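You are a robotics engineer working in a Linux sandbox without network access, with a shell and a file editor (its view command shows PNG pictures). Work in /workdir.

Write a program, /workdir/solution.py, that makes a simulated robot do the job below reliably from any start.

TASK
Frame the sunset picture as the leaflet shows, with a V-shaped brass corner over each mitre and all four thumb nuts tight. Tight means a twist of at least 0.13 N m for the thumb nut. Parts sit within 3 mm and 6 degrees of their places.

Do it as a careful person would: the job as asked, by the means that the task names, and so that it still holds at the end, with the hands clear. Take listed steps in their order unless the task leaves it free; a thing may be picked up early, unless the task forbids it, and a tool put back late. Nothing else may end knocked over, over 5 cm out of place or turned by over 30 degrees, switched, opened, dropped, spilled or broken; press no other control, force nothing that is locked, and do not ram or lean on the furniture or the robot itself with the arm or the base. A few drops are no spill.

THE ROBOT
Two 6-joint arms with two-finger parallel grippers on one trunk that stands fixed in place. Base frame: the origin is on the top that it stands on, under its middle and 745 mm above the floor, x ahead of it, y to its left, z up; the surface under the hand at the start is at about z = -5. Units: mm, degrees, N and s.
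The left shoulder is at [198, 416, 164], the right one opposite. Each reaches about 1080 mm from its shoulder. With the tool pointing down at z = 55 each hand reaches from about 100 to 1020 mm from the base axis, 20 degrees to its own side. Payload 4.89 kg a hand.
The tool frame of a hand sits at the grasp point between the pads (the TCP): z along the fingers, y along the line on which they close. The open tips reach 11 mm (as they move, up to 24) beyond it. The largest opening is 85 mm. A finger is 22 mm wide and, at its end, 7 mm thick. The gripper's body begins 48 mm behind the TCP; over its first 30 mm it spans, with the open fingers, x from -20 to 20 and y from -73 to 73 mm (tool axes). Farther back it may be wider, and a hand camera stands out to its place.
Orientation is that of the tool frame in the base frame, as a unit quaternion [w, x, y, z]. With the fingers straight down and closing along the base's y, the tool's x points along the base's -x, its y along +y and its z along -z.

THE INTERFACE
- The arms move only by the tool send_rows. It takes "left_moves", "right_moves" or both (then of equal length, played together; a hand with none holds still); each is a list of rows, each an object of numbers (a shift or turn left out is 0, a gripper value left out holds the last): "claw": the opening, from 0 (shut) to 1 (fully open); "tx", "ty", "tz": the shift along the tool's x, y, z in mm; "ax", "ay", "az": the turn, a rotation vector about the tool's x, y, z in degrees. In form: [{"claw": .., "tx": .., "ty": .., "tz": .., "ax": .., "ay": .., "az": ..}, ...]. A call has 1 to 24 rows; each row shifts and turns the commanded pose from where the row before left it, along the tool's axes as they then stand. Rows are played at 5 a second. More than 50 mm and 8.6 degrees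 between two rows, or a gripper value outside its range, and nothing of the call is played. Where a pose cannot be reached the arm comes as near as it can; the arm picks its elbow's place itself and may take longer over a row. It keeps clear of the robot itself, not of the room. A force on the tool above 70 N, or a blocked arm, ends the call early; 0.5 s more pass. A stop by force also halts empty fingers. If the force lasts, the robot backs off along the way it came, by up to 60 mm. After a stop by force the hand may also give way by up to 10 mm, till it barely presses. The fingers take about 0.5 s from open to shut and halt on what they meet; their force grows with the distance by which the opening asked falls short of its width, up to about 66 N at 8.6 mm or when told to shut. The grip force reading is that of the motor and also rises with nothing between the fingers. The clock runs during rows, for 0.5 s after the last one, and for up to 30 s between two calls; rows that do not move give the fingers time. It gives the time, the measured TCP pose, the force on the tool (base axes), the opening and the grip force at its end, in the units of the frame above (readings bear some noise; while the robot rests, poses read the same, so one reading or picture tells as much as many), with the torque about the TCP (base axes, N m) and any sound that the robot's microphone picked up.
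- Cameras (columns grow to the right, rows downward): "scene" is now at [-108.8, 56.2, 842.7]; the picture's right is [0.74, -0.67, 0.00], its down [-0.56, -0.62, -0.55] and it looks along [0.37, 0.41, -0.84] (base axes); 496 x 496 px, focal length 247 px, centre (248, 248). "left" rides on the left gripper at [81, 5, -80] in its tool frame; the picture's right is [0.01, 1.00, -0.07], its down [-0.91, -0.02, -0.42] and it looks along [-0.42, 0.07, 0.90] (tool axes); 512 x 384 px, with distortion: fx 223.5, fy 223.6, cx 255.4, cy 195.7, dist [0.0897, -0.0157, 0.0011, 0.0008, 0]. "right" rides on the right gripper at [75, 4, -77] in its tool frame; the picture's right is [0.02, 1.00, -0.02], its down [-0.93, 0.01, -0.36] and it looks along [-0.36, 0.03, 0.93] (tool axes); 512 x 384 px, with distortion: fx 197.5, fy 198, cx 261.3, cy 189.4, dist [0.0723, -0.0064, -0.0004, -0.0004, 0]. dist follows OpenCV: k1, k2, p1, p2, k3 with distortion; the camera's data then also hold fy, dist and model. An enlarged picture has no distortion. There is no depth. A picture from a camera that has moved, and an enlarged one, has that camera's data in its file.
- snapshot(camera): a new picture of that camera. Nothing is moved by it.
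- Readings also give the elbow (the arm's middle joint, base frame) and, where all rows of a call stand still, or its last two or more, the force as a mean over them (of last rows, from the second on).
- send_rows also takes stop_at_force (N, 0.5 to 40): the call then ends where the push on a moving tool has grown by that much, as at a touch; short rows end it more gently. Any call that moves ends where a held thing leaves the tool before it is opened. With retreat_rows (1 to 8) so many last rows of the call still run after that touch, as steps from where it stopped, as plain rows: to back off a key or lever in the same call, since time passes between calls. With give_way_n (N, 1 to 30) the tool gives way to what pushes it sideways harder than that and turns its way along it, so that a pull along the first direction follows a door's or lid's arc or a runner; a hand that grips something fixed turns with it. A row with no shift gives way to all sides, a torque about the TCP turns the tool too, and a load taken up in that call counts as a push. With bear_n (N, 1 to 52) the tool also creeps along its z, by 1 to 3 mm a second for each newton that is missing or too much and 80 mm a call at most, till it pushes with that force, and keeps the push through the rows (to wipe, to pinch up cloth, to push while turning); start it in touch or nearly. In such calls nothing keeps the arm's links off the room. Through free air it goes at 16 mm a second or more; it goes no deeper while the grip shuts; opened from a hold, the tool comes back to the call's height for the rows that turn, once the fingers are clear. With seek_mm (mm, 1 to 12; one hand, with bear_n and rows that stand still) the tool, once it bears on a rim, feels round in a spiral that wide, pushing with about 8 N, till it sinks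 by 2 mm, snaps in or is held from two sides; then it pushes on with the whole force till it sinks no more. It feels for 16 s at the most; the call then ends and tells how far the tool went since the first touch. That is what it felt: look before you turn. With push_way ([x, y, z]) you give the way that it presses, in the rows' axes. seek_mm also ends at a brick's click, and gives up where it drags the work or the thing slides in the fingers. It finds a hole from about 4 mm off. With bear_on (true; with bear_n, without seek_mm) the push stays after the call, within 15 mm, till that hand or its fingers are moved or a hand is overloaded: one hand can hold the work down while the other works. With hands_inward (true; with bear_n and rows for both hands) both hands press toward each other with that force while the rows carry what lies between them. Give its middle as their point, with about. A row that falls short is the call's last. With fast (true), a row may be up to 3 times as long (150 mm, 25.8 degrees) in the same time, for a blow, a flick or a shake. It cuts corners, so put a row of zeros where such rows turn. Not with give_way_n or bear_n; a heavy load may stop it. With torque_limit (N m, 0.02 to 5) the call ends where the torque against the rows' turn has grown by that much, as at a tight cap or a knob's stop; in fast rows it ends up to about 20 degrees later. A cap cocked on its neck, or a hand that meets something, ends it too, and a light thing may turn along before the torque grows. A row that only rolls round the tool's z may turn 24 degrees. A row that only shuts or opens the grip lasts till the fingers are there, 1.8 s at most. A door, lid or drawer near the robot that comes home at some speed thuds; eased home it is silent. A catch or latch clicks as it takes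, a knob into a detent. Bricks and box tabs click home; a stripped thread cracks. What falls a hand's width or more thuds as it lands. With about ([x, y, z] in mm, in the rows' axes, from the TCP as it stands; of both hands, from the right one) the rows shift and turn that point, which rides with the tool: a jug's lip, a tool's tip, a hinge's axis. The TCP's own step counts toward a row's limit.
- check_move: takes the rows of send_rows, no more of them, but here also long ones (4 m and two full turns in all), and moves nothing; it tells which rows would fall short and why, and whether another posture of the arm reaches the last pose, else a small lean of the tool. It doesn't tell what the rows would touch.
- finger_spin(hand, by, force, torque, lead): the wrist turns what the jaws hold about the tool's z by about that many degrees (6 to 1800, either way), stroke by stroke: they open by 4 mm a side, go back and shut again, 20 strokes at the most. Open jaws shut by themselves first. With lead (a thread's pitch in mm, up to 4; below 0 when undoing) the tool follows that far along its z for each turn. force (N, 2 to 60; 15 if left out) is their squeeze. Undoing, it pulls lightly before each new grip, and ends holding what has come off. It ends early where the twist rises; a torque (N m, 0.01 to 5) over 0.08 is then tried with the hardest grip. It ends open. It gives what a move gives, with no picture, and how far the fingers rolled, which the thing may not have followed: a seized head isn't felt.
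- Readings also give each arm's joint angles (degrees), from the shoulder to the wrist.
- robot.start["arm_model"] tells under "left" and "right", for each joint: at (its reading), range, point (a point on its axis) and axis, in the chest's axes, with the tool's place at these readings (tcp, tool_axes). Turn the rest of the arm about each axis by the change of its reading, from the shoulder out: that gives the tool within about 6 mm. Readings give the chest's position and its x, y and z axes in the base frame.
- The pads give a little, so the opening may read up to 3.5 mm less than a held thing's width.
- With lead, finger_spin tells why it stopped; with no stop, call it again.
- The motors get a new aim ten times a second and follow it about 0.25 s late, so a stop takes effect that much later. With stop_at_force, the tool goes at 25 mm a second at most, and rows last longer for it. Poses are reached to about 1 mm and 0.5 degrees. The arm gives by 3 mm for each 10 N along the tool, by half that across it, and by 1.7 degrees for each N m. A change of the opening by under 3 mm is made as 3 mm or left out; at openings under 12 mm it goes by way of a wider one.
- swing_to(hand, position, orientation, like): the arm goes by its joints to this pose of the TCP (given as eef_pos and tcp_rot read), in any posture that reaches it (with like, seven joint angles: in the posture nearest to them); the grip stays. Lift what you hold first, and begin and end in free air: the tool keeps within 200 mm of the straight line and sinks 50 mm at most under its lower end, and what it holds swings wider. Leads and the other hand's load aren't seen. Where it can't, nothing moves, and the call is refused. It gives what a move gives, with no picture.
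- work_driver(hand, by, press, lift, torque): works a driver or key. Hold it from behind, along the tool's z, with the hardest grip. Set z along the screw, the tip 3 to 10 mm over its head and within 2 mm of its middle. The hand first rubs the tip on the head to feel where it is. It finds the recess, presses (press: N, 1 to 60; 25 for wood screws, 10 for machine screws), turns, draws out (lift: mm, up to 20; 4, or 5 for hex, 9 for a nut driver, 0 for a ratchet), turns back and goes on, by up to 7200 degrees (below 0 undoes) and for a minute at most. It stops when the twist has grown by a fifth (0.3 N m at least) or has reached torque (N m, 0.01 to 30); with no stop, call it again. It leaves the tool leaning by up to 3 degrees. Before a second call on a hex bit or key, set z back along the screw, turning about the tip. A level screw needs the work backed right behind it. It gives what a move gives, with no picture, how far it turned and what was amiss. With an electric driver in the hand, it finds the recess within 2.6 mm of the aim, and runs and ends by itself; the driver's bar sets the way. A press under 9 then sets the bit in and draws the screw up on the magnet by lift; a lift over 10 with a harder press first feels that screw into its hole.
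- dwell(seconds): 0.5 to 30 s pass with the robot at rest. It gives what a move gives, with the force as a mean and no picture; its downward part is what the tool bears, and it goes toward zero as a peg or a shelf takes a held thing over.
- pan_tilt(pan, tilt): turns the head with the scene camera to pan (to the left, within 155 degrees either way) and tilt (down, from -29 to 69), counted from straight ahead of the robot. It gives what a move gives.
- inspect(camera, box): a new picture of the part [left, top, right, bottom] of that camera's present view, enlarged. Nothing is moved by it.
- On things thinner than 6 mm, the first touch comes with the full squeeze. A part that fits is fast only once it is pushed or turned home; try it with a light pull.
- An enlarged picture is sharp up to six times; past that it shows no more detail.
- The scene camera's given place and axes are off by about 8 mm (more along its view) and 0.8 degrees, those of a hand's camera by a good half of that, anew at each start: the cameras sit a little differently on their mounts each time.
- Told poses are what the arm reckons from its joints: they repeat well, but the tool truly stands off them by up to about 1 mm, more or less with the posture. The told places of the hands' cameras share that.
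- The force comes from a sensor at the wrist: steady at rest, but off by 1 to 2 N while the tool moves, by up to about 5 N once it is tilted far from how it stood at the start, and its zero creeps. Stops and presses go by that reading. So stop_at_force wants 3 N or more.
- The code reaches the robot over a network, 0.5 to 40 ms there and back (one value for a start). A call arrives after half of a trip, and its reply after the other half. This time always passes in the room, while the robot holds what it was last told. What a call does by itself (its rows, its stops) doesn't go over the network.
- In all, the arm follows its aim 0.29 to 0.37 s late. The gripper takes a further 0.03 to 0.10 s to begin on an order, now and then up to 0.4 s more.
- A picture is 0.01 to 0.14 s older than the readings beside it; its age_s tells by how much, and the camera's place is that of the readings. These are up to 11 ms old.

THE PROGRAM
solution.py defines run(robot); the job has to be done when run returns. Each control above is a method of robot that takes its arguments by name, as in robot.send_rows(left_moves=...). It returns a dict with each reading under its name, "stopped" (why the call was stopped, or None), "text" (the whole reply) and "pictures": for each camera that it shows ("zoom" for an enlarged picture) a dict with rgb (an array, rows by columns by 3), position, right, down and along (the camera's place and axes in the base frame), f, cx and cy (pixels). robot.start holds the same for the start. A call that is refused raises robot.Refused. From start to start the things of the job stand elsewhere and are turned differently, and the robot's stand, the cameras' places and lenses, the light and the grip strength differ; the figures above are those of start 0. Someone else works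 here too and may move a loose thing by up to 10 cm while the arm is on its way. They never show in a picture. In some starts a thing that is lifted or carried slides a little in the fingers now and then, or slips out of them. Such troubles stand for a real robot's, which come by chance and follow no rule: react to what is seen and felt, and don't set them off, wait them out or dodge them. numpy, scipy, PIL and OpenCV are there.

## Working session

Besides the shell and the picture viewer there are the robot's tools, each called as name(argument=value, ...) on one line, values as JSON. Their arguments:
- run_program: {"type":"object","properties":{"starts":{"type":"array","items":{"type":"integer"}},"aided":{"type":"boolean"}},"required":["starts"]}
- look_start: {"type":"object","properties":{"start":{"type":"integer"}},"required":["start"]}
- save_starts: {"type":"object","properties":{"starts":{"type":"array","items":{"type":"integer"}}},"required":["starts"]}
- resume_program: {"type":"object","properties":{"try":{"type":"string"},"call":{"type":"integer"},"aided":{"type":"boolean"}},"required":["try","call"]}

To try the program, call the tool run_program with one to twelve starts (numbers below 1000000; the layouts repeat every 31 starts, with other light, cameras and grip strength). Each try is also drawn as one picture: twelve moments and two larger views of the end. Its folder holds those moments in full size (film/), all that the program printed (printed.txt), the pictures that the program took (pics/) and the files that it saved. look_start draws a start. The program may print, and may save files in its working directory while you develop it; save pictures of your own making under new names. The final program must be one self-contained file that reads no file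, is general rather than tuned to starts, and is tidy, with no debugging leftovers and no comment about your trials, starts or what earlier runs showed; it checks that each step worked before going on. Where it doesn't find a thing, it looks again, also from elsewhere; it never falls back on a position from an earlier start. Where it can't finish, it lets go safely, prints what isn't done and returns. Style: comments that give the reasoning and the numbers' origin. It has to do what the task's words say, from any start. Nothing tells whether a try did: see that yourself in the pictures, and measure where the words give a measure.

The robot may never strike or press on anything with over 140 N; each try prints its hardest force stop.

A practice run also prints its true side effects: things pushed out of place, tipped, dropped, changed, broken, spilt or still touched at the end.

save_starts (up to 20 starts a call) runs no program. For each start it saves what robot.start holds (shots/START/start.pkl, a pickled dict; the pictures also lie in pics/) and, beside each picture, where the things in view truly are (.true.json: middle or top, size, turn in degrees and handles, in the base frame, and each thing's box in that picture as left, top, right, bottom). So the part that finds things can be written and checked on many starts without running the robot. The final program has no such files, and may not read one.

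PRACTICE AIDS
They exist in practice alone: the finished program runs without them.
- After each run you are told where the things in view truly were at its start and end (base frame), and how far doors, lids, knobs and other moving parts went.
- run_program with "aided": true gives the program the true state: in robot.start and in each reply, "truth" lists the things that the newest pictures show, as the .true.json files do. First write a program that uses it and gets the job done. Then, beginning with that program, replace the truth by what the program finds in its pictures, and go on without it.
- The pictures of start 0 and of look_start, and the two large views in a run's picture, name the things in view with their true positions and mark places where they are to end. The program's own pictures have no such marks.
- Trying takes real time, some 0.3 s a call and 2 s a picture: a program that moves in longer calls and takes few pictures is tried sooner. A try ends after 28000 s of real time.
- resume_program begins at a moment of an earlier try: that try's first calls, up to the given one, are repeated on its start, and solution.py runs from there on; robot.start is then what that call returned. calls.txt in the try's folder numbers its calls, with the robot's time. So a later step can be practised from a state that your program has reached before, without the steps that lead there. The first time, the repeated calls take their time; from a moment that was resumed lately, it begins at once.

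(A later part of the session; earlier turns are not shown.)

```bash
cd /workdir && cat src/a_head.py src/b_arm.py
```

```text
"""Frames the sunset picture as the leaflet shows it.

The leaflet's order: picture (face up), spacer, window mount and pane between the back panel's pins, the four rails
onto the pins, a brass corner over each mitre, a thumb nut on each stud.

Units are mm, degrees, N and N m. A pose is a 4 x 4 matrix in the base frame.
"""
import itertools

import cv2
import numpy as np
from scipy.ndimage import gaussian_filter1d, maximum_filter
from scipy.optimize import least_squares
from scipy.spatial.transform import Rotation


class Trouble(Exception):
    """A step did not work out; the text says how."""


# ---------------------------------------------------------------------------------------------------------------------
# Poses

def turn(axis, degrees):
    """The pose that turns about the x, y or z axis."""
    pose = np.eye(4)
    i, j = {'x': (1, 2), 'y': (2, 0), 'z': (0, 1)}[axis]
    c, s = np.cos(np.radians(degrees)), np.sin(np.radians(degrees))
    pose[i, i], pose[i, j], pose[j, i], pose[j, j] = c, -s, s, c
    return pose


def shift(x=0.0, y=0.0, z=0.0):
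    pose = np.eye(4)
    pose[:3, 3] = x, y, z
    return pose


def motion(six):
    """The pose of a shift (first three numbers) and a rotation vector in degrees (last three)."""
    pose = shift(*six[:3])
    pose[:3, :3] = cv2.Rodrigues(np.radians(np.asarray(six[3:], float)))[0]
    return pose


def six_of(pose):
    return np.r_[pose[:3, 3], np.degrees(Rotation.from_matrix(pose[:3, :3]).as_rotvec())]


def inverse(pose):
    back = np.eye(4)
    back[:3, :3] = pose[:3, :3].T
    back[:3, 3] = -back[:3, :3] @ pose[:3, 3]
    return back


def apply(pose, points):
    return np.asarray(points, float) @ pose[:3, :3].T + pose[:3, 3]


def yaw_of(pose):
    return np.degrees(np.arctan2(pose[1, 0], pose[0, 0]))


def tilt_of(pose):
    return np.degrees(np.arccos(min(1.0, abs(pose[2, 2]))))


def lying(x, y, z, yaw):
    return shift(x, y, z) @ turn('z', yaw)


def apart(a, b):
    """Distance and angle between two poses."""
    six = six_of(inverse(a) @ b)
    return np.linalg.norm(six[:3]), np.linalg.norm(six[3:])


def between(a, b, share):
    return a @ motion(share * six_of(inverse(a) @ b))


def unit(vector):
    return vector / np.maximum(np.linalg.norm(vector, axis=-1, keepdims=True), 1e-9)


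def box_corners(low, high):
    return np.array(list(itertools.product(*zip(low, high))), float)


DOWN = turn('y', 180)  # the tool pointing down, its camera on the -x side


# ---------------------------------------------------------------------------------------------------------------------
# The arms

def tip_reach(opening):
    """How far the finger tips reach beyond the TCP: they swing on 57 mm links, from 11 mm (open) to 24 mm (shut)."""
    return np.sqrt(57.15 ** 2 - (opening / 2 - 4.9) ** 2) - 32.7


class Chain:
    """An arm's kinematics from robot.start['arm_model'], and its links as rows of spheres."""

    def __init__(self, model, chest):
        used = [i for i, axis in enumerate(model['axis']) if np.any(axis)]
        self.used = used
        self.at = np.array(model['at'])[used]
        self.range = np.array(model['range'])[used]
        self.points = apply(chest, model['point'])[used]
        self.axes = unit(np.array(model['axis'])[used] @ chest[:3, :3].T)
        u, _, vt = np.linalg.svd(np.array(model['tool_axes']).T)
        self.tool = shift(*model['tcp'])
        self.tool[:3, :3] = u @ vt
        self.tool = chest @ self.tool
        self.base = self.points[0]
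        # The joint housings and tubes, with radii as the scene camera shows them.
        base, shoulder, elbow, wrist1, wrist2, flange = self.points
        side = unit(shoulder - base)
        wrist3 = flange - 100 * self.tool[:3, 2]
        tubes = [(0, base - [0, 0, 100], base + [0, 0, 20], 66), (0, base, shoulder + 20 * side, 62),
                 (1, shoulder, elbow + 131 * side, 52), (2, elbow + 150 * side, elbow, 58), (2, elbow, wrist1, 42),
                 (3, wrist1 - 20 * side, wrist2, 42), (4, wrist2, wrist3, 42),
                 (5, wrist3 - 20 * self.tool[:3, 2], flange + 35 * self.tool[:3, 2], 42)]
        balls = [(link, a + share * (b - a), radius) for link, a, b, radius in tubes
                 for share in np.linspace(0, 1, 2 + int(np.linalg.norm(b - a) / radius))]
        # The knuckles (73 mm to either side) and the hand camera on its bracket.
        hand = [((0, y, z), 22) for y in (-50, -25, 0, 25, 50) for z in (-75, -50)]
        hand += [((x, y, z), 24) for x, z in ((55, -115), (84, -100)) for y in (-10, 15)]
        balls += [(5, apply(self.tool, point), radius) for point, radius in hand]
        self.link, self.centres, self.radii = (np.array(column) for column in zip(*balls))

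    def links(self, joints):
        poses, pose = [], np.eye(4)
        for point, axis, angle in zip(self.points, self.axes, np.radians(joints - self.at)):
            step = np.eye(4)
            step[:3, :3] = cv2.Rodrigues(axis * angle)[0]
            step[:3, 3] = point - step[:3, :3] @ point
            pose = pose @ step
            poses.append(pose)
        return np.array(poses)

    def forward(self, joints):
        return self.links(joints)[-1] @ self.tool

    def spheres(self, joints):
        poses = self.links(joints)[self.link]
        return np.einsum('nij,nj->ni', poses[:, :3, :3], self.centres) + poses[:, :3, 3]

    def follow(self, pose, joints):
        """The joint angles for a pose, by damped Newton steps from nearby ones; None where it is out of reach."""
        joints = np.array(joints, float)
        for _ in range(30):
            links = self.links(joints)
            tool = links[-1] @ self.tool
            error = np.r_[pose[:3, 3] - tool[:3, 3], 200 * cv2.Rodrigues(pose[:3, :3] @ tool[:3, :3].T)[0].ravel()]
            if np.linalg.norm(error) < 0.02:
                return joints
            axes = np.einsum('nij,nj->ni', links[:, :3, :3], self.axes)
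            points = np.einsum('nij,nj->ni', links[:, :3, :3], self.points) + links[:, :3, 3]
            jacobian = np.c_[np.cross(axes, tool[:3, 3] - points), 200 * axes].T
            step = np.degrees(np.linalg.solve(jacobian.T @ jacobian + 10 * np.eye(6), jacobian.T @ error))
            joints += step * min(1, 25 / np.abs(step).max())
        return None

    def solve(self, pose):
        """The joint angles for a pose with the elbow up and the wrist over the tool, or None."""
        joints = np.array([0, 0, 100, 100, 90, 0.0])
        wrist = pose[:3, 3] - 242 * pose[:3, 2] - self.base
        here = self.forward(joints)[:3, 3] - self.base
        swing = np.degrees(np.arctan2(wrist[1], wrist[0]) - np.arctan2(here[1], here[0]))
        joints[0] = (swing * self.axes[0, 2] + 180) % 360 - 180
        tool = self.forward(joints)
        way = np.sign(self.axes[5] @ self.tool[:3, 2])
        joints[5] = way * yaw_of(inverse(tool) @ pose)
        joints = self.follow(pose, joints)
        if joints is None:
            return None
        joints[5] = (joints[5] + 180) % 360 - 180
        return joints if self.slack(joints) > 0 else None

    def slack(self, joints):
        """Degrees to the nearest joint limit, less a margin; a stretched elbow and a flat wrist count as limits."""
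        limits = np.minimum(joints - self.range[:, 0], self.range[:, 1] - joints).min() - 4
        return min(limits, joints[2] - 25, 70 - abs(joints[4] - 90))


class Arm:
    """One arm: its last readings, the pose last commanded (rows count from that one) and what it holds."""

    def __init__(self, cell, name):
        start = cell.robot.start
        chest = shift(*start['chest position'])
        chest[:3, :3] = np.array(start['chest axes']).T
        self.cell, self.name = cell, name
        self.chain = Chain(start['arm_model'][name], chest)
        self.aim = self.pose
        self.load = np.zeros((0, 3))  # points on what the hand holds, in the tool frame
        self.mounts = []  # the camera's told pose on the tool, once for each picture
        self.camera_error = np.zeros(6)
        self.calibrated = False
        self.drop = 0.0  # how much lower the finger tips are than the camera's measure of heights says
        self.note_mount(start['pictures'][name])

    def reading(self, what):
        return self.cell.readings[f'{self.name}_{what}']

    @property
    def pose(self):
        w, x, y, z = self.reading('tcp_rot')
        pose = shift(*self.reading('eef_pos'))
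        pose[:3, :3] = Rotation.from_quat([x, y, z, w]).as_matrix()
        return pose

    @property
    def joints(self):
        return np.array(self.reading('joint angles'))[self.chain.used]

    @property
    def force(self):
        return np.array(self.reading('force'))

    @property
    def torque(self):
        return np.array(self.reading('wrist_torque'))

    @property
    def opening(self):
        return self.reading('opening')

    def note_mount(self, data):
        self.mounts.append(inverse(self.pose) @ told_pose(data))

    @property
    def mount(self):
        """The told pose of the camera on the tool. The mean evens out the rounding of the tool's quaternion."""
        first = self.mounts[0]
        return first @ motion(np.median([six_of(inverse(first) @ mount) for mount in self.mounts], axis=0))

    def rows(self, poses):
        """Rows from the commanded pose through these poses, and where they end. A step too long for a row is split.

        Rows are rounded to 0.1 mm and degrees, so each one takes up what the rounding of the last has left over."""
        rows, here = [], self.aim
        for pose in poses:
            distance, angle = apart(here, pose)
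            count, first = int(max(distance / 49, angle / 8.3)) + 1, here
            for i in range(1, count + 1):
                step = np.round(six_of(inverse(here) @ between(first, pose, i / count)), 1)
                rows.append(dict(zip(('tx', 'ty', 'tz', 'ax', 'ay', 'az'), step.tolist())))
                here = here @ motion(step)
        return rows, here

    def play(self, poses, opening=None, **options):
        """Moves through the poses, one row each. Returns why the move was stopped, or None."""
        rows, end = self.rows(poses)
        if opening is not None:
            rows[0]['claw'] = float(np.clip(opening / 85, 0, 1))
        stopped = None
        for i in range(0, len(rows), 24):
            stopped = self.cell.call('send_rows', **{f'{self.name}_moves': rows[i:i + 24]}, **options)['stopped']
            if stopped:
                break
        self.aim = self.pose if stopped or 'bear_n' in options else end
        return stopped

    def line(self, goal, step=30.0, **options):
        """Moves straight to the goal in rows of this many mm."""
        distance, angle = apart(self.aim, goal)
        count = int(max(distance / step, angle / min(8, step))) + 1
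        return self.play([between(self.aim, goal, (i + 1) / count) for i in range(count)], **options)

    def rise(self, height, step=20.0, **options):
        return self.line(shift(z=height) @ self.aim, step, **options)

    def rest(self, rows=2, **options):
        """Stands still; the force read after that is a mean, and steady."""
        return self.play([self.aim] * rows, **options)

    def grip(self, opening):
        self.play([self.aim], opening=opening)

    def settle(self, goal, tolerance=0.5):
        """Goes to a pose in free air and corrects what the readings show to be left; the joints stick within 0.5 mm."""
        self.line(goal)
        for attempt in range(4):
            self.rest(1)
            distance, angle = apart(self.pose, goal)
            if attempt == 3 or max(distance, 1.8 * angle) < tolerance:  # 1 degree is 1.8 mm at a sheet's end
                break
            self.aim = between(self.aim, self.pose, 0.7)
            self.play([goal @ motion([1.5, 1.5, -1, 0, 0, 0.6]), goal @ motion([-1, -1, -1, 0, 0, -0.4]), goal])

    def lower(self, goal, force=4.0, step=4.0):
        """Moves straight to the goal unless something is touched. Returns by how many mm the tool stayed short."""
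        way = unit(goal[:3, 3] - self.aim[:3, 3])
        if not self.line(goal, step, stop_at_force=force):
            return 0.0
        short = max(0.01, way @ (goal[:3, 3] - self.pose[:3, 3]))
        self.aim = shift(*(-short * way)) @ goal  # a stop leaves the commanded pose on the line
        return short
```

```bash
cd /workdir && cat src/c_camera.py src/d_parts.py
```

```text
# ---------------------------------------------------------------------------------------------------------------------
# Pictures

def told_pose(data):
    u, _, vt = np.linalg.svd(np.array([data['right'], data['down'], data['along']], float).T)
    pose = shift(*data['position'])
    pose[:3, :3] = u @ vt
    return pose


class Picture:
    """A picture with its camera. `hidden` lists convex bodies (corner points, base frame) that stand in the way."""

    def __init__(self, data, error=np.zeros(6), hidden=()):
        self.rgb = np.asarray(data['rgb'], np.float32)
        self.told = told_pose(data)
        self.pose = self.told @ motion(error)
        self.focal = np.array([data['f'], data.get('fy', data['f'])])
        self.centre = np.array([data['cx'], data['cy']]) - 0.5  # the told centre counts from the pixels' corners
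        self.distortion = np.array(data.get('dist', np.zeros(5)), float)
        self.size = np.array(self.rgb.shape[1::-1])
        self.hidden = list(hidden)

    @property
    def place(self):
        return self.pose[:3, 3]

    def project(self, points, pose=None):
        """Pixel places and depths of points. What lies behind or far beside the camera lands outside the picture."""
        local = apply(inverse(self.pose if pose is None else pose), points)
        depth = local[..., 2]
        x, y = local[..., 0] / np.maximum(depth, 1e-3), local[..., 1] / np.maximum(depth, 1e-3)
        r2 = np.minimum(x * x + y * y, 3.0)  # the lens formula folds back far outside the picture
        k1, k2, p1, p2, k3 = self.distortion
        gain = 1 + r2 * (k1 + r2 * (k2 + r2 * k3))
        xy = np.stack([x * gain + 2 * p1 * np.clip(x * y, -3, 3) + p2 * (r2 + 2 * np.minimum(x * x, 3)),
                       y * gain + 2 * p2 * np.clip(x * y, -3, 3) + p1 * (r2 + 2 * np.minimum(y * y, 3))], -1)
        return np.clip(xy * self.focal + self.centre, -2e4, 2e4), depth

    def colours(self, pixels, image=None):
        pixels = pixels.astype(np.float32)
        return cv2.remap(self.rgb if image is None else image, pixels[..., 0], pixels[..., 1], cv2.INTER_LINEAR,
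                         borderMode=cv2.BORDER_REPLICATE)

    def open_view(self, more=(), margin=3):
        """A mask of the pixels that no known body covers."""
        mask = np.ones(self.rgb.shape[:2], np.uint8)
        for body in [*self.hidden, *more]:
            pairs = np.array(list(itertools.combinations(body, 2)))
            points = (pairs[:, :1] + np.linspace(0, 1, 7)[:, None] * (pairs[:, 1:] - pairs[:, :1])).reshape(-1, 3)
            pixels, depth = self.project(points)
            if (depth > 5).sum() > 2:
                cv2.fillConvexPoly(mask, cv2.convexHull(np.round(pixels[depth > 5]).astype(np.int32)), 0)
        return cv2.erode(mask, np.ones((2 * margin + 1,) * 2, np.uint8), borderValue=0)


def gripper_bodies(tool, opening):
    """The fingers and their links as boxes, a little larger than they show in the hand's own pictures."""
    half, tip = opening / 2, tip_reach(opening)
    bodies = [box_corners((-40, -45, -140), (40, 45, -62))]
    for side in (-1, 1):
        bodies.append(box_corners((-12.5, side * (half - 1), tip - 42), (12.5, side * (half + 15), tip + 1)))
        bodies.append(np.r_[box_corners((-21, side * (half - 1), tip - 52), (21, side * (half + 34), tip - 32)),
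                            box_corners((-21, side * 5, -80), (21, side * 76, -62))])
    return [apply(tool, body) for body in bodies]


# ---------------------------------------------------------------------------------------------------------------------
# Fitting a part's outline to the edges in pictures

class Outline:
    """Points on a part's edges, each with the edge's direction, the way out of the face, and the wall below it."""

    def __init__(self, points=(), along=(), outward=(), wall=None):
        self.points, self.along, self.outward = (np.reshape(a, (-1, 3)).astype(float) for a in (points, along, outward))
        self.wall = np.zeros_like(self.points) + (0 if wall is None else wall)

    def columns(self):
        return self.points, self.along, self.outward, self.wall

    def __add__(self, other):
        return Outline(*(np.r_[a, b] for a, b in zip(self.columns(), other.columns())))

    def __getitem__(self, which):
        return Outline(*(column[which] for column in self.columns()))

    def moved(self, pose):
        return Outline(apply(pose, self.points), *(column @ pose[:3, :3].T for column in self.columns()[1:]))

    def scaled(self, scale, swell=0.0):
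        return Outline(self.points * scale + swell * self.outward, self.along, self.outward, self.wall * scale)


def polygon(corners, z=0.0, wall=0.0, spacing=3.0):
    """The outline of a face that lies to the left of the way round these corners; they are left out themselves."""
    outline = Outline()
    for a, b in zip(corners, [*corners[1:], corners[0]]):
        a, b = np.r_[a, z], np.r_[b, z]
        length, along = np.linalg.norm(b - a), unit(b - a)
        steps = np.linspace(2, length - 2, max(6, int(length / spacing)))[:, None]
        outline += Outline(a + steps * along, [along] * len(steps), [[along[1], -along[0], 0]] * len(steps), [0, 0, -wall])
    return outline


def rectangle(a, b):
    return [(-a, -b), (a, -b), (a, b), (-a, b)]


def circle(x, y, z, radius, hole=False, count=16):
    angles = np.arange(count) * 2 * np.pi / count
    radial = np.c_[np.cos(angles), np.sin(angles), np.zeros(count)]
    return Outline([x, y, z] + radius * radial, np.cross([0, 0, 1], radial), -radial if hole else radial)


def find_edges(picture, outline, reach, mask):
    """Looks across the outline, `reach` mm to either side, for the first clear change from the face's own colour.

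    Returns which points are in view, which of them found an edge, the edges' pixel places and their normals."""
    pixels, depth = picture.project(outline.points)
    along = unit(picture.project(outline.points + 0.3 * outline.along)[0] - pixels)
    normal = along[:, ::-1] * [1, -1]
    normal *= np.sign(np.sum(normal * (picture.project(outline.points + 0.3 * outline.outward)[0] - pixels), 1))[:, None]
    span = np.clip(reach * picture.focal[0] / np.maximum(depth, 20), 2, 40)
    # Where the wall below an edge shows, its two borders blur into one or are taken for each other: leave those out.
    wall = np.sum(normal * (picture.project(outline.points + outline.wall)[0] - pixels), 1)
    seen = (depth > 20) & (wall < 0.7)
    for side in (-1, 0, 1):
        at = np.clip(np.round(pixels + side * (np.minimum(span, 6) + 1)[:, None] * normal), 0, picture.size - 1).astype(int)
        seen &= mask[at[:, 1], at[:, 0]] > 0
    found = np.zeros(len(pixels), bool)
    if not seen.any():
        return seen, found, pixels, normal
    widest = np.ceil(span[seen].max()) + 3
    steps = np.arange(-widest, widest + 0.1, 0.5)
    limit = span[seen, None]
    across = pixels[seen, None] + np.clip(steps, -limit - 3, limit + 3)[..., None] * normal[seen, None]
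    profile = sum(picture.colours(across + k * along[seen, None]) for k in (-1.5, -0.5, 0.5, 1.5)) / 4
    profile = gaussian_filter1d(profile, 1.5, axis=1)
    slope = 2 * np.linalg.norm(np.gradient(profile, axis=1), axis=2)
    # A peak of the slope counts for less the more the colour has already changed 3 pixels before it.
    strayed = np.maximum.accumulate(np.linalg.norm(profile - profile[:, :1], axis=2), axis=1)
    strayed = np.pad(strayed, ((0, 0), (6, 0)))[:, :-6]
    score = slope * np.exp(-strayed / 25) * (slope == maximum_filter(slope, (1, 3))) * (np.abs(steps) <= limit)
    best, each = np.clip(score.argmax(1), 1, len(steps) - 2), np.arange(len(score))
    before, peak, after = (slope[each, best + k] for k in (-1, 0, 1))
    fraction = np.clip(0.5 * (before - after) / np.minimum(before - 2 * peak + after, -1e-6), -1, 1)
    found[seen] = score[each, best] > 2.5  # grey levels a pixel; the grain stays below that
    pixels[seen] += (steps[best] + 0.5 * fraction)[:, None] * normal[seen]
    return seen, found, pixels, normal


def fit_edges(pictures, outline_at, start, spread, reaches, camera_at=None, hidden=()):
    """Finds the numbers for which outline_at(numbers) lies on the pictures' edges.

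    `spread` says how far each number is expected to be from `start`. The search narrows through `reaches` (mm).
    Returns the numbers, the share of the points in view that lie on an edge, and how many are in view."""
    start, spread = np.array(start, float), np.array(spread, float)
    numbers, masks = start.copy(), [picture.open_view(hidden) for picture in pictures]

    def misses(numbers):
        points, result = outline_at(numbers).points, []
        for picture, (_, found, pixels, normal) in zip(pictures, edges):
            at, depth = picture.project(points[found], camera_at and camera_at(picture, numbers))
            result.append(np.sum((at - pixels[found]) * normal[found], 1) * depth / picture.focal[0])
        return np.concatenate(result)

    for reach in reaches:
        if camera_at:
            for picture in pictures:
                picture.pose = camera_at(picture, numbers)
        edges = [find_edges(picture, outline_at(numbers), reach, mask) for picture, mask in zip(pictures, masks)]
        noise = reach / 5

        def residuals(numbers):
            miss = misses(numbers) / noise
            return np.r_[np.sign(miss) * np.sqrt(np.log1p(miss * miss)), (numbers - start) / spread]

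        numbers = least_squares(residuals, numbers, x_scale=spread, max_nfev=12).x
    in_view = sum(int(seen.sum()) for seen, *_ in edges)
    return numbers, np.sum(np.abs(misses(numbers)) < 0.7) / max(in_view, 1), in_view


def fit_pose(pictures, outline, pose, spread, reaches=(4, 2, 1), frame=None, hidden=()):
    """Refines a part's pose by shifts and turns in `frame` (its own, if none is given), each within about `spread`.

    Blur makes bright parts look a little larger and dark ones smaller; a seventh number takes that up."""
    frame = pose if frame is None else frame
    within = inverse(frame) @ pose

    def outline_at(numbers):
        return outline.scaled(1, numbers[6]).moved(frame @ motion(numbers[:6]) @ within)

    numbers, share, count = fit_edges(pictures, outline_at, np.zeros(7), [*spread, 0.05], reaches, hidden=hidden)
    return frame @ motion(numbers[:6]) @ within, share, count


# ---------------------------------------------------------------------------------------------------------------------
# The parts. Sizes were measured from calibrated close-ups, for a 200 x 150 picture; a kit is these times one scale.

PANEL = (119.0, 94.0, 13.0)  # half length, half width, thickness
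SHEET = (100.0, 75.0)  # half length and half width of picture, spacer, mount and pane; the pins leave 0.5 mm round them
THICKNESS = {'picture': 3.0, 'spacer': 5.0, 'mount': 3.0, 'pane': 3.0}
LEVEL = {'picture': 0.0, 'spacer': 3.0, 'mount': 8.0, 'pane': 11.0}  # of each sheet's underside over the panel
BAR = {'spacer': 12.0, 'mount': 24.0}  # from the outer edge to the window
STUD = (103.0, 78.0, 35.5)  # place and height of a threaded stud; a pin stands 32 mm from it along either side
PIN_GAP, PIN_HEIGHT = 32.0, 27.0  # the pins taper from 5 to 2 mm at the top, so they catch what is within 1.7 mm
RAIL_HALF = {'long rail': 118.5, 'short rail': 93.5}
RAIL_OUT, RAIL_IN, RAIL_HEIGHT, RAIL_LIP = 16.0, 10.0, 22.0, 8.0  # the holes' line to the outer and the inner edge
LEG_HALF, LEG_END, BRASS = 8.75, 43.75, 4.0  # a corner's leg: half its width, knee hole to its end, thickness
NUT_RADIUS, NUT_HEIGHT = 9.5, 13.5
REST_HEIGHT = {'spacer': 11.0, 'mount': 11.0, 'corner': 12.0, 'picture': 6.0, 'pane': 6.0}  # what they lie or stand on


def shape_of(kind):
    """A part's outline and the boxes (low and high corner) that hold it, in its own frame.

    That frame lies in the underside: in the middle for the sheets and a nut, between the holes of a rail (y outward),
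    in the knee hole of a corner (legs along -x and -y). The panel's lies in its top."""
    if kind == 'panel':
        a, b, thickness = PANEL
        studs = [((x - 3, y - 3, 0), (x + 3, y + 3, STUD[2])) for x, y in rectangle(*STUD[:2])]
        pins = [((x - 3, y - 3, 0), (x + 3, y + 3, PIN_HEIGHT))
                for x, y in rectangle(STUD[0] - PIN_GAP, STUD[1]) + rectangle(STUD[0], STUD[1] - PIN_GAP)]
        return polygon(rectangle(a, b), 0, thickness), [((-a, -b, -thickness), (a, b, 0)), *studs, *pins]
    if kind in THICKNESS:
        (a, b), top = SHEET, THICKNESS[kind]
        outline = polygon(rectangle(a, b), top, top)
        if kind not in BAR:
            return outline, [((-a, -b, 0), (a, b, top))]
        c, d = a - BAR[kind], b - BAR[kind]
        return (outline + polygon(rectangle(c, d)[::-1], top, top),
                [((-a, -b, 0), (a, -d, top)), ((-a, d, 0), (a, b, top)),
                 ((-a, -b, 0), (-c, b, top)), ((c, -b, 0), (a, b, top))])
    if kind in RAIL_HALF:
        half, inner = RAIL_HALF[kind], RAIL_HALF[kind] - RAIL_OUT - RAIL_IN
        corners = [(half, RAIL_OUT), (-half, RAIL_OUT), (-inner, -RAIL_IN), (inner, -RAIL_IN)]
        outline = polygon(corners, RAIL_HEIGHT, RAIL_LIP, 2.0)
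        notch = half + 0.5 - RAIL_OUT  # where the stud passes through the mitre
        outline = outline[np.hypot(np.abs(outline.points[:, 0]) - notch, outline.points[:, 1]) > 5]
        for side in (-1, 1):
            outline += circle(side * (notch - PIN_GAP), 0, RAIL_HEIGHT, 2.7, hole=True)
        return outline, [((-inner - 6, -RAIL_IN, 0), (inner + 6, RAIL_OUT, RAIL_HEIGHT)),
                         ((-half, 3, 0), (half, RAIL_OUT, RAIL_HEIGHT))]
    if kind == 'corner':
        w, e = LEG_HALF, LEG_END
        outline = polygon([(w, w), (-e, w), (-e, -w), (-w, -w), (-w, -e), (w, -e)], BRASS, BRASS, 1.5)
        for x, y in ((0, 0), (-PIN_GAP, 0), (0, -PIN_GAP)):
            outline += circle(x, y, BRASS, 3.25, hole=True)
        return outline, [((-e, -w, 0), (w, w, BRASS)), ((-w, -e, 0), (w, w, BRASS))]
    r = NUT_RADIUS
    return circle(0, 0, NUT_HEIGHT, r, count=40), [((-r, -r, 0), (r, r, NUT_HEIGHT))]


class Part:
    def __init__(self, kind, pose, scale):
        self.kind, self.pose, self.scale = kind, pose, scale
        self.seat = None  # its pose on the panel, once it is there
        self.nominal, self.nominal_boxes = shape_of(kind)

    @property
    def outline(self):
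        return self.nominal.scaled(self.scale)

    @property
    def boxes(self):
        return np.array(self.nominal_boxes, float) * self.scale

    def bodies(self, pose=None):
        return [apply(self.pose if pose is None else pose, box_corners(*box)) for box in self.boxes]

    def hull(self):
        """Points all over the part, in its own frame, no more than 40 mm apart."""
        grids = [[np.linspace(a, b, 2 + int((b - a) / 40)) for a, b in zip(*box)] for box in self.boxes]
        return np.concatenate([np.array(list(itertools.product(*grid))) for grid in grids])

    def distance(self, points):
        local = apply(inverse(self.pose), points)
        return np.min([box_distance(local, *box) for box in self.boxes], axis=0)


def box_distance(points, low, high):
    beyond = np.maximum(low - points, points - high)
    return np.linalg.norm(np.maximum(beyond, 0), axis=-1) + np.minimum(beyond.max(-1), 0)


def finger_points(opening):
    """Points on the fingers and their links in the tool frame: 22 mm wide, 7 mm thick at the end, then spreading."""
    profile = [(0, 0), (7, 0), (9, 10), (12, 22), (16, 36), (28, 48), (38, 62)]
    return np.array([(x, side * (opening / 2 + out), tip_reach(opening) - up)
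                     for x in (-11, -4, 4, 11) for side in (-1, 1) for out, up in profile])
```

```bash
cd /workdir && cat src/e_cell.py src/f_calib.py dev/devlib.py dev/m1.py build.sh
```

```text
# ---------------------------------------------------------------------------------------------------------------------
# The cell: what is known of the room, and moves through it

POLE = [((0, 0, z), 55) for z in (0, 40)] + [((-0.17 * z, 0, z), 40) for z in range(80, 880, 40)]  # the head's stand
CARRY = 68.0  # over the table; clears the finished frame, which is 53 mm high


class Cell:
    def __init__(self, robot):
        self.robot = robot
        self.readings = dict(robot.start)
        self.left, self.right = Arm(self, 'left'), Arm(self, 'right')
        self.table = -5.0  # as told, until it is measured
        self.scale = 1.0
        self.parts = []
        self.panel = None
        self.leaflet = None  # the pose of the middle of its foot, x toward the wall
        self.held = {}

    def call(self, name, **arguments):
        reply = getattr(self.robot, name)(**arguments)
        self.readings.update(reply)
        return reply

    def other(self, arm):
        return self.right if arm is self.left else self.left

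    def loose(self, *kinds):
        return [part for part in self.parts if part.seat is None and (not kinds or part.kind in kinds)]

    def seated(self, *kinds):
        return [part for part in self.parts if part.seat is not None and (not kinds or part.kind in kinds)]

    # Pictures

    def look(self, arm, at=None, picture=None):
        """A picture from a hand; with `at` (points) an enlarged one of where they lie in an earlier picture."""
        if at is None:
            data = self.call('snapshot', camera=arm.name)['pictures'][arm.name]
            arm.note_mount(data)
        else:
            pixels = np.clip(picture.project(at)[0], 0, picture.size - 1)
            low, high = pixels.min(0), pixels.max(0)
            half = np.clip(((high - low + 16) / picture.size).max(), 1 / 6, 1) * picture.size / 2  # sharp up to 6 times
            middle = np.clip((low + high) / 2, half, picture.size - half)
            box = np.r_[middle - half, middle + half].astype(int).tolist()
            data = self.call('inspect', camera=arm.name, box=box)['pictures']['zoom']
        return Picture(data, arm.camera_error, gripper_bodies(arm.pose, arm.opening))

    # Clearance

    def room_distance(self, points):
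        """How far points are from the leaflet, the wall behind it, the head's stand and the sheets in the rack."""
        distance = np.min([np.linalg.norm(points - centre, axis=1) - radius for centre, radius in POLE], axis=0)
        if self.leaflet is not None:
            # The leaflet is up to 440 mm wide and leans back 200 mm over 280 of height, with the wall just behind.
            x, y, z = apply(inverse(self.leaflet), points).T
            wedge = np.maximum.reduce([0.57 * z - 0.82 * x, np.abs(y) - 235, z - 285])
            distance = np.minimum.reduce([distance, wedge, 185 - x])
        for part in self.loose('picture', 'pane'):
            if part not in self.held.values():
                distance = np.minimum(distance, part.distance(points) + getattr(part, 'excused', 0))
        return distance

    def clearance(self, arm, joints, load=None):
        """The least room that the arm, and what it holds, has to the room and to the other arm."""
        centres, radii, link = arm.chain.spheres(joints), arm.chain.radii, arm.chain.link
        other = self.other(arm)
        theirs = other.chain.spheres(other.joints)
        gaps = [np.min(self.room_distance(centres[link > 0]) - radii[link > 0]),
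                np.min(self.room_distance(centres[link == 0]) - radii[link == 0]) + 10,  # these radii are generous
                np.min(np.linalg.norm(centres[:, None] - theirs, axis=2) - radii[:, None] - other.chain.radii) - 15,
                np.min((centres[:, 2] - radii)[(link > 0) & (link < 5)]) - self.table - 55]
        load = np.r_[arm.load if load is None else load, [[0, 0, 15]]]
        points = apply(arm.chain.forward(joints), load)
        own = link < 3
        gaps.append(np.min(np.linalg.norm(centres[link == 5, None] - centres[link < 2], axis=2)
                           - radii[link == 5, None] - radii[link < 2]))
        gaps.append(np.min(np.linalg.norm(points[:, None] - np.r_[centres[own], theirs], axis=2)
                           - np.r_[radii[own], other.chain.radii]))
        gaps.append(np.min(self.room_distance(points)) + 10)
        return min(gaps)

    def ease(self, arm, pose, load=None):
        """How comfortable a pose is: its clearance in mm or its slack in degrees, whichever is less; 30 is plenty."""
        joints = arm.chain.solve(pose)
        return -99.0 if joints is None else min(self.clearance(arm, joints, load), 3 * arm.chain.slack(joints), 30)

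    # Ways

    def lowest(self, arm, pose):
        return apply(pose, np.r_[arm.load, [[0, 0, 24]]])[:, 2].min()

    def way(self, arm, goal, height, straight):
        """Joint angles along a way: up to `height` (of the lowest point carried), across, and down to the goal."""
        chain = arm.chain
        ends = [shift(z=max(0, self.table + height - self.lowest(arm, pose))) @ pose for pose in (arm.aim, goal)]
        path = [chain.follow(arm.aim, arm.joints)]

        def extend(a, b):
            count = int(max(apart(a, b)[0] / 40, apart(a, b)[1] / 8)) + 1
            for i in range(count if apart(a, b)[0] + apart(a, b)[1] > 0.5 else 0):
                if path[-1] is not None:
                    path.append(chain.follow(between(a, b, (i + 1) / count), path[-1]))

        extend(arm.aim, ends[0])
        if straight:
            extend(*ends)
        else:
            first, last = path[-1], chain.solve(ends[1])
            if first is None or last is None:
                return None
            poses = [chain.forward(first + share * (last - first)) for share in np.linspace(0, 1, 9)]
            length, angle = np.sum([apart(a, b) for a, b in zip(poses, poses[1:])], axis=0)
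            count = int(max(length / 42, angle / 7.8)) + 1
            for share in np.arange(1, count + 1) / count:
                joints = first + share * (last - first)
                pose = chain.forward(joints)  # the joints' way may sag: keep it up
                path.append(chain.follow(shift(z=max(0, self.table + height - self.lowest(arm, pose))) @ pose, joints))
        extend(ends[1], goal)
        return None if any(joints is None or chain.slack(joints) < -3 for joints in path[1:]) else path

    def travel(self, arm, goal, opening=None):
        """Takes the lowest way to the goal that keeps 20 mm clear of everything, or as clear as its ends are."""
        joints = arm.chain.solve(goal)
        if joints is None:
            raise Trouble(f'the {arm.name} arm does not reach {goal[:3, 3].round()}')
        wanted = min(20, self.clearance(arm, arm.joints) - 2, self.clearance(arm, joints) - 2)
        ways = []
        for height, straight in itertools.product((CARRY, 130, 200, 300), (True, False)):
            path = self.way(arm, goal, height, straight)
            if path is None:
                continue
            if len(path) == 1:
                path.append(joints)
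            gap = min(self.clearance(arm, joints) for joints in path[1:])
            if gap > min(wanted, 3):
                ways.append((gap, [arm.chain.forward(joints) for joints in path[1:-1]] + [goal]))
                if gap >= wanted:
                    break
        if not ways:
            raise Trouble(f'the {arm.name} arm finds no clear way to {goal[:3, 3].round()}')
        poses = max(ways, key=lambda way: way[0])[1]
        if len(arm.load):  # start and stop gently with a part in the hand
            poses = [between(arm.aim, poses[0], 0.3), *poses[:-1], between(([arm.aim] + poses)[-2], goal, 0.7), goal]
        stopped = arm.play(poses, opening)
        distance, angle = apart(arm.pose, goal)
        if stopped or distance > 6 or angle > 3:
            arm.aim = arm.pose
            raise Trouble(f'the {arm.name} arm stopped {distance:.0f} mm short of {goal[:3, 3].round()}: {stopped}')

    def view_pose(self, arm, point, distance, yaw, lean=0.0):
        """The tool pose from which a point shows at this distance, 15 degrees over the picture's middle: the fingers
        take up the picture's lower part."""
        tool = turn('z', yaw) @ turn('y', lean) @ DOWN
        sight = apply(tool @ arm.mount, distance * np.array([0, -0.26, 0.97]))
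        return shift(*(point - sight)) @ tool

    def heading(self, arm, point):
        """The yaw at which the hand's camera is on the side of the arm's own base."""
        return np.degrees(np.arctan2(*(point - arm.chain.base)[1::-1]))


# ---------------------------------------------------------------------------------------------------------------------
# Measuring the panel, and the hand cameras against it

def frame_outline(cell):
    """The edges that show where the panel is, in its frame: its own, and those of the rails that cover them."""
    outline = cell.panel.outline
    for rail in cell.seated(*RAIL_HALF):
        local = apply(inverse(rail.seat), outline.points)
        outline = outline[local[:, 1] < -RAIL_IN * cell.scale - 8]
    for rail in cell.seated(*RAIL_HALF):
        edges = rail.outline
        outline += edges[(np.abs(edges.outward[:, 1]) > 0.99) & (edges.wall[:, 2] < 0)].moved(rail.seat)
    return outline


def set_panel(cell, pose):
    cell.panel.pose = pose
    for part in cell.seated():
        part.pose = pose @ part.seat


def calibrate(cell, arm):
    """Finds how the hand's camera truly sits, together with the panel's pose and the kit's scale.

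    Turned views fix the camera's place across the tool, leaning ones its place along it, and near and far ones the
    scale. Then a touch on the panel ties the finger tips' height to the camera's."""
    centre = cell.panel.pose[:3, 3]
    heading = cell.heading(arm, centre)
    wishes = [(0, 0, 400, 0), (0, 22, 230, 0), (70, 0, 260, 60), (100, 22, 280, 0), (0, -18, 290, -70), (-80, 12, 260, 0)]
    pictures = []
    for yaw, lean, distance, aside in wishes:
        point = centre + apply(turn('z', heading + yaw), [0, aside, 0])
        poses = [cell.view_pose(arm, point, distance + up, heading + yaw + more, lean * part)
                 for part, up, more in itertools.product((1, 0.5, 0), (0, 60), (0, -25, 25))]
        pose = next((pose for pose in poses if cell.ease(arm, pose) > 15), None)
        if pose is not None:
            cell.travel(arm, pose, opening=85)
            arm.rest(1)
            pictures.append(cell.look(arm))
    first = not (cell.left.calibrated or cell.right.calibrated)
    nominal, guess = frame_outline(cell).scaled(1 / cell.scale), cell.panel.pose

    def outline_at(numbers):
        return nominal.scaled(numbers[10], numbers[11]).moved(guess @ lying(*numbers[6:10]))

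    numbers, share, _ = fit_edges(
        pictures, outline_at, [*arm.camera_error, 0, 0, 0, 0, cell.scale, 0],
        [5, 5, 5, 0.5, 0.5, 0.5, 8, 8, 6, 3, 0.03 if first else 1e-4, 0.05], (12, 7, 4, 2, 1.2, 1),
        camera_at=lambda picture, numbers: picture.told @ motion(numbers[:6]))
    log('calibration', arm.name, len(pictures), numbers, share)
    if len(pictures) < 4 or share < 0.75:
        raise Trouble(f'the {arm.name} camera could not be measured against the panel')
    arm.camera_error, arm.calibrated = numbers[:6], True
    cell.scale = numbers[10]
    for part in [cell.panel, *cell.parts]:
        part.scale = cell.scale
    set_panel(cell, guess @ lying(*numbers[6:10]))
    cell.table = cell.panel.pose[2, 3] - PANEL[2] * cell.scale
    if not cell.seated():
        arm.drop = -feel_height(cell, arm, (0, 0), 0.0)
        log('drop', arm.drop)


def feel_height(cell, arm, place, expected, above=10.0):
    """Touches the frame at a place (panel frame) with shut fingers; returns the height there less the expected one."""
    point = apply(cell.panel.pose, [*place, expected])
    tool = lying(*point, cell.heading(arm, point)) @ shift(z=tip_reach(0)) @ DOWN
    cell.travel(arm, shift(z=above) @ tool, opening=0)
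    arm.rest(1)
    arm.lower(shift(z=-6) @ tool, force=3, step=2)
    height = arm.pose[2, 3] - tool[2, 3]
    arm.rise(20)
    return height


import pickle, os, time, traceback
np.set_printoptions(suppress=True, precision=2, linewidth=170)
SHOTS = []
CALLS = [0]
TRUTH = {}
def log(*a):
    print(f'[{CALLS[0]}]', *[round(float(x), 2) if isinstance(x, (float, np.floating)) else x for x in a], flush=True)
_call = Cell.call
def call(self, name, **kw):
    CALLS[0] += 1
    r = _call(self, name, **kw)
    if r.get('truth'): TRUTH['now'] = r['truth']
    for line in r.get('text', '').split('\n'):
        if any(w in line.lower() for w in ('sound', 'heard', 'left the', 'slid', 'short', 'thud', 'crack', 'click')): log('   TEXT', line[:200])
    return r
Cell.call = call
def P(pose): return np.r_[pose[:3, 3], yaw_of(pose), tilt_of(pose)]
def save(cell, name):
    robot, readings = cell.robot, cell.readings
    cell.robot = None; cell.readings = {k: v for k, v in readings.items() if k not in ('pictures', 'truth')}
    d = {k: (v if not isinstance(v, (Arm, Part)) else None) for k, v in cell.__dict__.items()}
    part = lambda p: dict(kind=p.kind, pose=p.pose, scale=p.scale, seat=p.seat, extra={k: v for k, v in p.__dict__.items() if not k.startswith('nominal')})
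    state = dict(cell={k: v for k, v in d.items() if k not in ('parts', 'held', 'left', 'right', 'panel', 'robot')}, parts=[part(p) for p in cell.parts], panel=part(cell.panel) if cell.panel else None,
                 arms={a.name: {k: v for k, v in a.__dict__.items() if k not in ('cell', 'chain')} for a in (cell.left, cell.right)}, calls=CALLS[0], start=START[0])
    pickle.dump(state, open(f'state_{name}.pkl', 'wb'))
    cell.robot, cell.readings = robot, readings
    log('SAVED', name)
START = [None]
def load(robot, path):
    state = pickle.load(open(path, 'rb'))
    class Fake: start = state['start']
    cell = Cell(Fake); cell.robot = robot; START[0] = state['start']
    cell.__dict__.update(state['cell']); cell.readings.update(robot.start or {})
    def part(d):
        p = Part(d['kind'], d['pose'], d['scale']); p.__dict__.update(d['extra']); return p
    cell.parts = [part(d) for d in state['parts']]; cell.panel = part(state['panel']) if state['panel'] else None
    for a in (cell.left, cell.right): a.__dict__.update(state['arms'][a.name])
    CALLS[0] = state['calls']
    return cell
NAMES = {'frame back panel': 'panel', 'sunset picture': 'picture', 'black spacer': 'spacer', 'cream window mount': 'mount', 'clear pane': 'pane',
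         'long frame rail': 'long rail', 'short frame rail': 'short rail', 'brass corner': 'corner', 'thumb nut': 'nut'}
def truth_pose(t, s):
    k = NAMES[t['name']]; T = lying(*t['centre'], t['yaw'])
    if k == 'panel': return T @ shift(z=(13 - 24.25) * s)
    if k in ('picture', 'pane') and t['tilt'] > 45: return T @ turn('x', 90) @ shift(z=-1.5 * s)
    if k in THICKNESS: return T @ shift(z=-THICKNESS[k] / 2 * s)
    if k in RAIL_HALF: return T @ turn('z', 180) @ shift(0, -3 * s, -11 * s)
    if k == 'corner': return T @ turn('z', 180) @ shift(17.5 * s, 17.5 * s, -2 * s)
    return T @ shift(z=-6.75 * s)
def from_truth(cell, things):
    s = [t for t in things if t['name'] == 'frame back panel'][0]['size'][0] / 238
    cell.scale = s
    for t in things:
        if t['name'] in NAMES:
            p = Part(NAMES[t['name']], truth_pose(t, s), s)
            if p.kind == 'panel': cell.panel = p
            else: cell.parts.append(p)
        if t['name'] == 'framing leaflet': cell.leaflet = lying(*t['centre'][:2], t['foot_top_z'][0], t['yaw'] + 90) @ shift(-t['size'][1] / 2)
def tell_truth(*kinds):
    for t in TRUTH.get('now', []):
        if NAMES.get(t['name']) in kinds: log('   truth', t['name'], t['centre'], t['yaw'], t['tilt'], t['foot_top_z'])
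def run(robot):
    START[0]=robot.start
    cell=Cell(robot); from_truth(cell,robot.start['truth'])
    if cell.leaflet is None: cell.leaflet=lying(641,42,-2,-5)@shift(-98)
    t=time.time()
    calibrate(cell,cell.left)
    log(P(cell.panel.pose),cell.scale,six_of(inverse(cell.left.aim)@cell.left.pose),time.time()-t)
    save(cell,'calib')
#!/bin/bash
# ./build.sh [dev main file]  -> solution.py
cd /workdir
cat src/[a-y]_*.py ${1:-src/z_main.py} > solution.py
python3 -m py_compile solution.py && wc -l solution.py
```

```bash
cd /workdir && cat dev/tab.txt | head -80; ls shots/27 shots/27/pics; cat shots/27/pics/*scene*.true.json | head -c 3500
```

```text
== 0 [207.1, 919.4, 331.1] [382.6, 67.9, 300.7] [47.7, 56.7]
    frame back panel (211,660,21 y88 t0)[250, 198, 51]
    sunset picture (259,1066,80 y-178 t90)[210, 158, 3]
    black spacer (193,929,4 y-80 t5)[210, 158, 5]
    cream window mount (367,912,9 y-83 t0)[210, 158, 3]
    clear pane (257,1113,80 y-178 t90)[210, 158, 3]
    long frame rail (309,315,7 y-177 t0)[250, 27, 23] (316,440,7 y14 t0)
    short frame rail (282,366,7 y6 t0)[197, 27, 23] (269,488,7 y-174 t0)
    brass corner (245,212,10 y-75 t0)[56, 56, 4] (318,231,10 y-74 t0) (393,258,10 y91 t0) (471,276,10 y104 t0)
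    thumb nut (436,702,2 y47 t0)[20, 20, 14] (356,710,2 y-148 t0) (340,595,2 y-86 t0)
== 1 [558.6, 52.1, 315.0] [503.8, -359.0, 239.6] [8.5, 64.2]
    frame back panel (220,27,18 y-7 t0)[226, 179, 46]
    sunset picture (283,461,72 y-175 t90)[190, 142, 3]
    black spacer (255,288,3 y-83 t5)[190, 142, 5]
    cream window mount (444,295,7 y-96 t0)[190, 142, 3]
    long frame rail (299,-293,5 y3 t0)[226, 25, 21] (324,-187,5 y5 t0)
    short frame rail (366,-231,5 y1 t0)[178, 25, 21] (378,-116,5 y21 t0)
    brass corner (212,-410,9 y116 t0)[50, 50, 4] (287,-401,9 y-66 t0) (361,-384,9 y108 t0) (434,-363,9 y89 t0)
    thumb nut (477,47,1 y-77 t0)[18, 18, 13] (388,8,1 y107 t0) (392,95,1 y150 t0) (472,153,1 y52 t0)
== 2 [551.5, 286.8, 270.4] [537.2, -161.5, 275.7] [18.1, 63.3]
    frame back panel (375,185,24 y-91 t0)[248, 196, 50]
    black spacer (484,449,13 y89 t0)[208, 156, 5]
    cream window mount (327,433,12 y90 t0)[208, 156, 3]
    clear pane (367,583,83 y-4 t90)[208, 156, 3]
    long frame rail (146,-146,10 y164 t0)[247, 27, 23] (419,-176,10 y-10 t0)
    short frame rail (211,-76,10 y157 t0)[195, 27, 23] (330,25,10 y-180 t0)
    brass corner (150,-219,12 y-104 t0)[55, 55, 4] (219,-239,12 y88 t0) (289,-268,12 y-112 t0) (370,-297,12 y92 t0)
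    thumb nut (387,-68,6 y70 t0)[20, 20, 14] (400,-110,6 y-124 t0) (504,-73,6 y77 t0)
    framing leaflet (636,85,128 y-94 t0)[409, 188, 258]
== 3 [573.8, 226.6, 294.1] [523.0, -202.6, 240.9] [17.4, 65.4]
    frame back panel (268,107,18 y-90 t0)[230, 182, 47]
    black spacer (307,415,6 y-79 t4)[193, 145, 5]
    cream window mount (497,419,7 y-95 t0)[193, 145, 3]
    long frame rail (350,-46,5 y3 t0)[230, 25, 21] (360,-96,5 y1 t0)
    short frame rail (334,-182,5 y-6 t0)[181, 25, 21] (113,-76,5 y-85 t0)
    brass corner (190,-298,9 y-82 t0)[51, 51, 4] (269,-297,9 y-74 t0) (352,-296,9 y-77 t0) (445,-297,9 y-90 t0)
    thumb nut (471,67,1 y93 t0)[18, 18, 13] (392,195,1 y-40 t0) (397,57,1 y-128 t0)
    framing leaflet (619,74,121 y-88 t0)[400, 184, 253]
    corner rest (316,-299,1 y-90 t0)[58, 333, 12]
== 4 [632.2, 194.4, 298.4] [491.8, -269.8, 281.3] [8.3, 67.1]
    frame back panel (298,21,23 y68 t0)[227, 180, 46]
    sunset picture (345,534,77 y-6 t90)[191, 143, 3]
    black spacer (226,363,12 y-112 t5)[191, 143, 5]
    cream window mount (421,318,14 y-107 t0)[191, 143, 3]
    clear pane (340,491,77 y-6 t90)[191, 143, 3]
    long frame rail (288,-209,10 y174 t0)[227, 25, 21] (322,-168,10 y-6 t0)
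    short frame rail (119,-90,10 y-107 t0)[179, 25, 21] (353,-288,10 y-16 t0)
    brass corner (245,-351,13 y88 t0)[51, 51, 4] (325,-369,13 y-93 t0) (404,-386,13 y-78 t0)
    thumb nut (436,47,6 y-61 t0)[18, 18, 13] (435,157,6 y-5 t0) (437,-227,6 y125 t0)
    framing leaflet (592,-26,136 y-96 t0)[431, 197, 272]
== 5 [510.9, 231.9, 242.8] [519.3, -213.2, 240.5] [14.7, 60.1]
    frame back panel (295,126,21 y-89 t0)[248, 196, 50]
    sunset picture (294,527,80 y180 t90)[208, 156, 3]
    black spacer (243,396,11 y-91 t0)[208, 156, 5]
    cream window mount (434,384,10 y-88 t0)[208, 156, 3]
    long frame rail (181,-263,7 y178 t0)[247, 27, 23] (296,-100,7 y-7 t0)
    short frame rail (341,-32,7 y-2 t0)[195, 27, 23] (228,-162,7 y-178 t0)
    brass corner (199,-371,10 y-82 t0)[55, 55, 4] (275,-356,10 y116 t0) (362,-352,10 y-83 t0) (437,-345,10 y94 t0)
    thumb nut (439,29,3 y-57 t0)[20, 20, 14] (468,231,3 y35 t0) (433,103,3 y117 t0)
    framing leaflet (603,43,133 y-90 t0)[436, 200, 276]
== 6 [515.6, 399.5, 237.1] [474.6, 18.4, 271.5] [29.8, 57.7]
    frame back panel (264,324,20 y-82 t0)[221, 175, 45]
    cream window mount (399,559,10 y-76 t0)[186, 139, 3]
    long frame rail (258,133,7 y-2 t0)[221, 24, 20] (288,25,7 y11 t0)
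    short frame rail (320,-72,7 y-172 t0)[174, 24, 20] (119,-31,7 y117 t0)
    brass corner (231,-138,11 y-89 t0)[49, 49, 4] (318,-137,11 y-83 t0) (401,-134,11 y-84 t0) (484,-135,11 y80 t0)
    thumb nut (453,389,4 y-114 t0)[18, 18, 13] (455,201,4 y-111 t0) (483,35,4 y-179 t0) (595,-86,4 y-91 t0)
    framing leaflet (611,165,125 y-87 t0)[406, 186, 256]
    light switch rocker (695,572,450 y999 t999)[]
== 7 [549.7, 112.8, 309.1] [562.1, -419.6, 250.7] [8.0, 56.0]
    frame back panel (358,67,22 y-98 t0)[241, 190, 49]
    sunset picture (400,505,80 y-7 t90)[202, 152, 3]
    black spacer (295,348,13 y-107 t0)[202, 152, 5]
    cream window mount (462,319,12 y-101 t0)[202, 152, 3]
    clear pane (394,460,80 y-7 t90)[202, 152, 3]
    long frame rail (330,-213,9 y-14 t0)[240, 26, 22] (353,-170,9 y-13 t0)
    short frame rail (304,-94,9 y6 t0)[190, 26, 22] (309,-284,9 y0 t0)
    brass corner (254,-354,13 y-100 t0)[54, 54, 4] (324,-370,13 y-105 t0) (402,-378,13 y61 t0) (478,-399,13 y66 t0)
    thumb nut (204,57,5 y-1 t0)[19, 19, 14] (501,107,5 y-167 t0) (452,-149,5 y-101 t0)
== 8 [634.2, 471.3, 307.1] [558.6, -54.6, 283.3] [24.9, 68.8]
shots/27:
pics
start.pkl

shots/27/pics:
000_left.json
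000_left.png
000_left.true.json
000_right.json
000_right.png
000_right.true.json
000_scene.json
000_scene.png
000_scene.true.json
{"time_s": 0.0, "things": [{"name": "frame back panel", "centre": [340.0, 141.0, 24.0], "size": [258.0, 204.0, 52.0], "yaw": -92.0, "tilt": 0, "foot_top_z": [-2.0, 50.0], "box": [210, 193, 292, 260]}, {"name": "sunset picture", "centre": [375.0, 596.0, 86.0], "size": [217.0, 162.0, 3.0], "yaw": -5.0, "tilt": 90, "foot_top_z": [4.0, 167.0]}, {"name": "black spacer", "centre": [305.0, 403.0, 13.0], "size": [217.0, 162.0, 5.0], "yaw": -93.0, "tilt": 0, "foot_top_z": [10.0, 16.0], "box": [159, 190, 218, 241]}, {"name": "cream window mount", "centre": [495.0, 402.0, 12.0], "size": [217.0, 162.0, 3.0], "yaw": -90.0, "tilt": 0, "foot_top_z": [10.0, 14.0], "box": [170, 157, 233, 199]}, {"name": "clear pane", "centre": [371.0, 548.0, 86.0], "size": [217.0, 162.0, 3.0], "yaw": -5.0, "tilt": 90, "foot_top_z": [4.0, 167.0]}, {"name": "long frame rail", "centre": [339.0, -29.0, 10.0], "size": [257.0, 28.0, 24.0], "yaw": -6.0, "tilt": 0, "foot_top_z": [-2.0, 21.0], "box": [283, 209, 310, 269]}, {"name": "short frame rail", "centre": [307.0, -150.0, 10.0], "size": [203.0, 28.0, 24.0], "yaw": -10.0, "tilt": 0, "foot_top_z": [-2.0, 21.0], "box": [316, 231, 340, 279]}, {"name": "long frame rail", "centre": [329.0, -95.0, 10.0], "size": [257.0, 28.0, 24.0], "yaw": -7.0, "tilt": 0, "foot_top_z": [-2.0, 21.0], "box": [301, 216, 327, 277]}, {"name": "short frame rail", "centre": [47.0, -178.0, 10.0], "size": [203.0, 28.0, 24.0], "yaw": 61.0, "tilt": 0, "foot_top_z": [-2.0, 21.0], "box": [300, 301, 351, 349]}, {"name": "brass corner", "centre": [198.0, -243.0, 12.0], "size": [57.0, 57.0, 4.0], "yaw": 79.0, "tilt": 0, "foot_top_z": [10.0, 14.0], "box": [342, 278, 360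, 300]}, {"name": "brass corner", "centre": [275.0, -250.0, 12.0], "size": [57.0, 57.0, 4.0], "yaw": 96.0, "tilt": 0, "foot_top_z": [10.0, 14.0], "box": [346, 259, 363, 278]}, {"name": "brass corner", "centre": [357.0, -249.0, 12.0], "size": [57.0, 57.0, 4.0], "yaw": 92.0, "tilt": 0, "foot_top_z": [10.0, 14.0], "box": [349, 239, 365, 257]}, {"name": "brass corner", "centre": [439.0, -255.0, 12.0], "size": [57.0, 57.0, 4.0], "yaw": -83.0, "tilt": 0, "foot_top_z": [10.0, 14.0], "box": [353, 221, 369, 237]}, {"name": "thumb nut", "centre": [165.0, -2.0, 5.0], "size": [21.0, 21.0, 15.0], "yaw": 77.0, "tilt": 0, "foot_top_z": [-2.0, 12.0], "box": [274, 275, 280, 282]}, {"name": "thumb nut", "centre": [509.0, -19.0, 5.0], "size": [21.0, 21.0, 15.0], "yaw": -178.0, "tilt": 0, "foot_top_z": [-2.0, 12.0]}, {"name": "thumb nut", "centre": [493.0, -53.0, 5.0], "size": [21.0, 21.0, 15.0], "yaw": 61.0, "tilt": 0, "foot_top_z": [-2.0, 12.0]}]}
```

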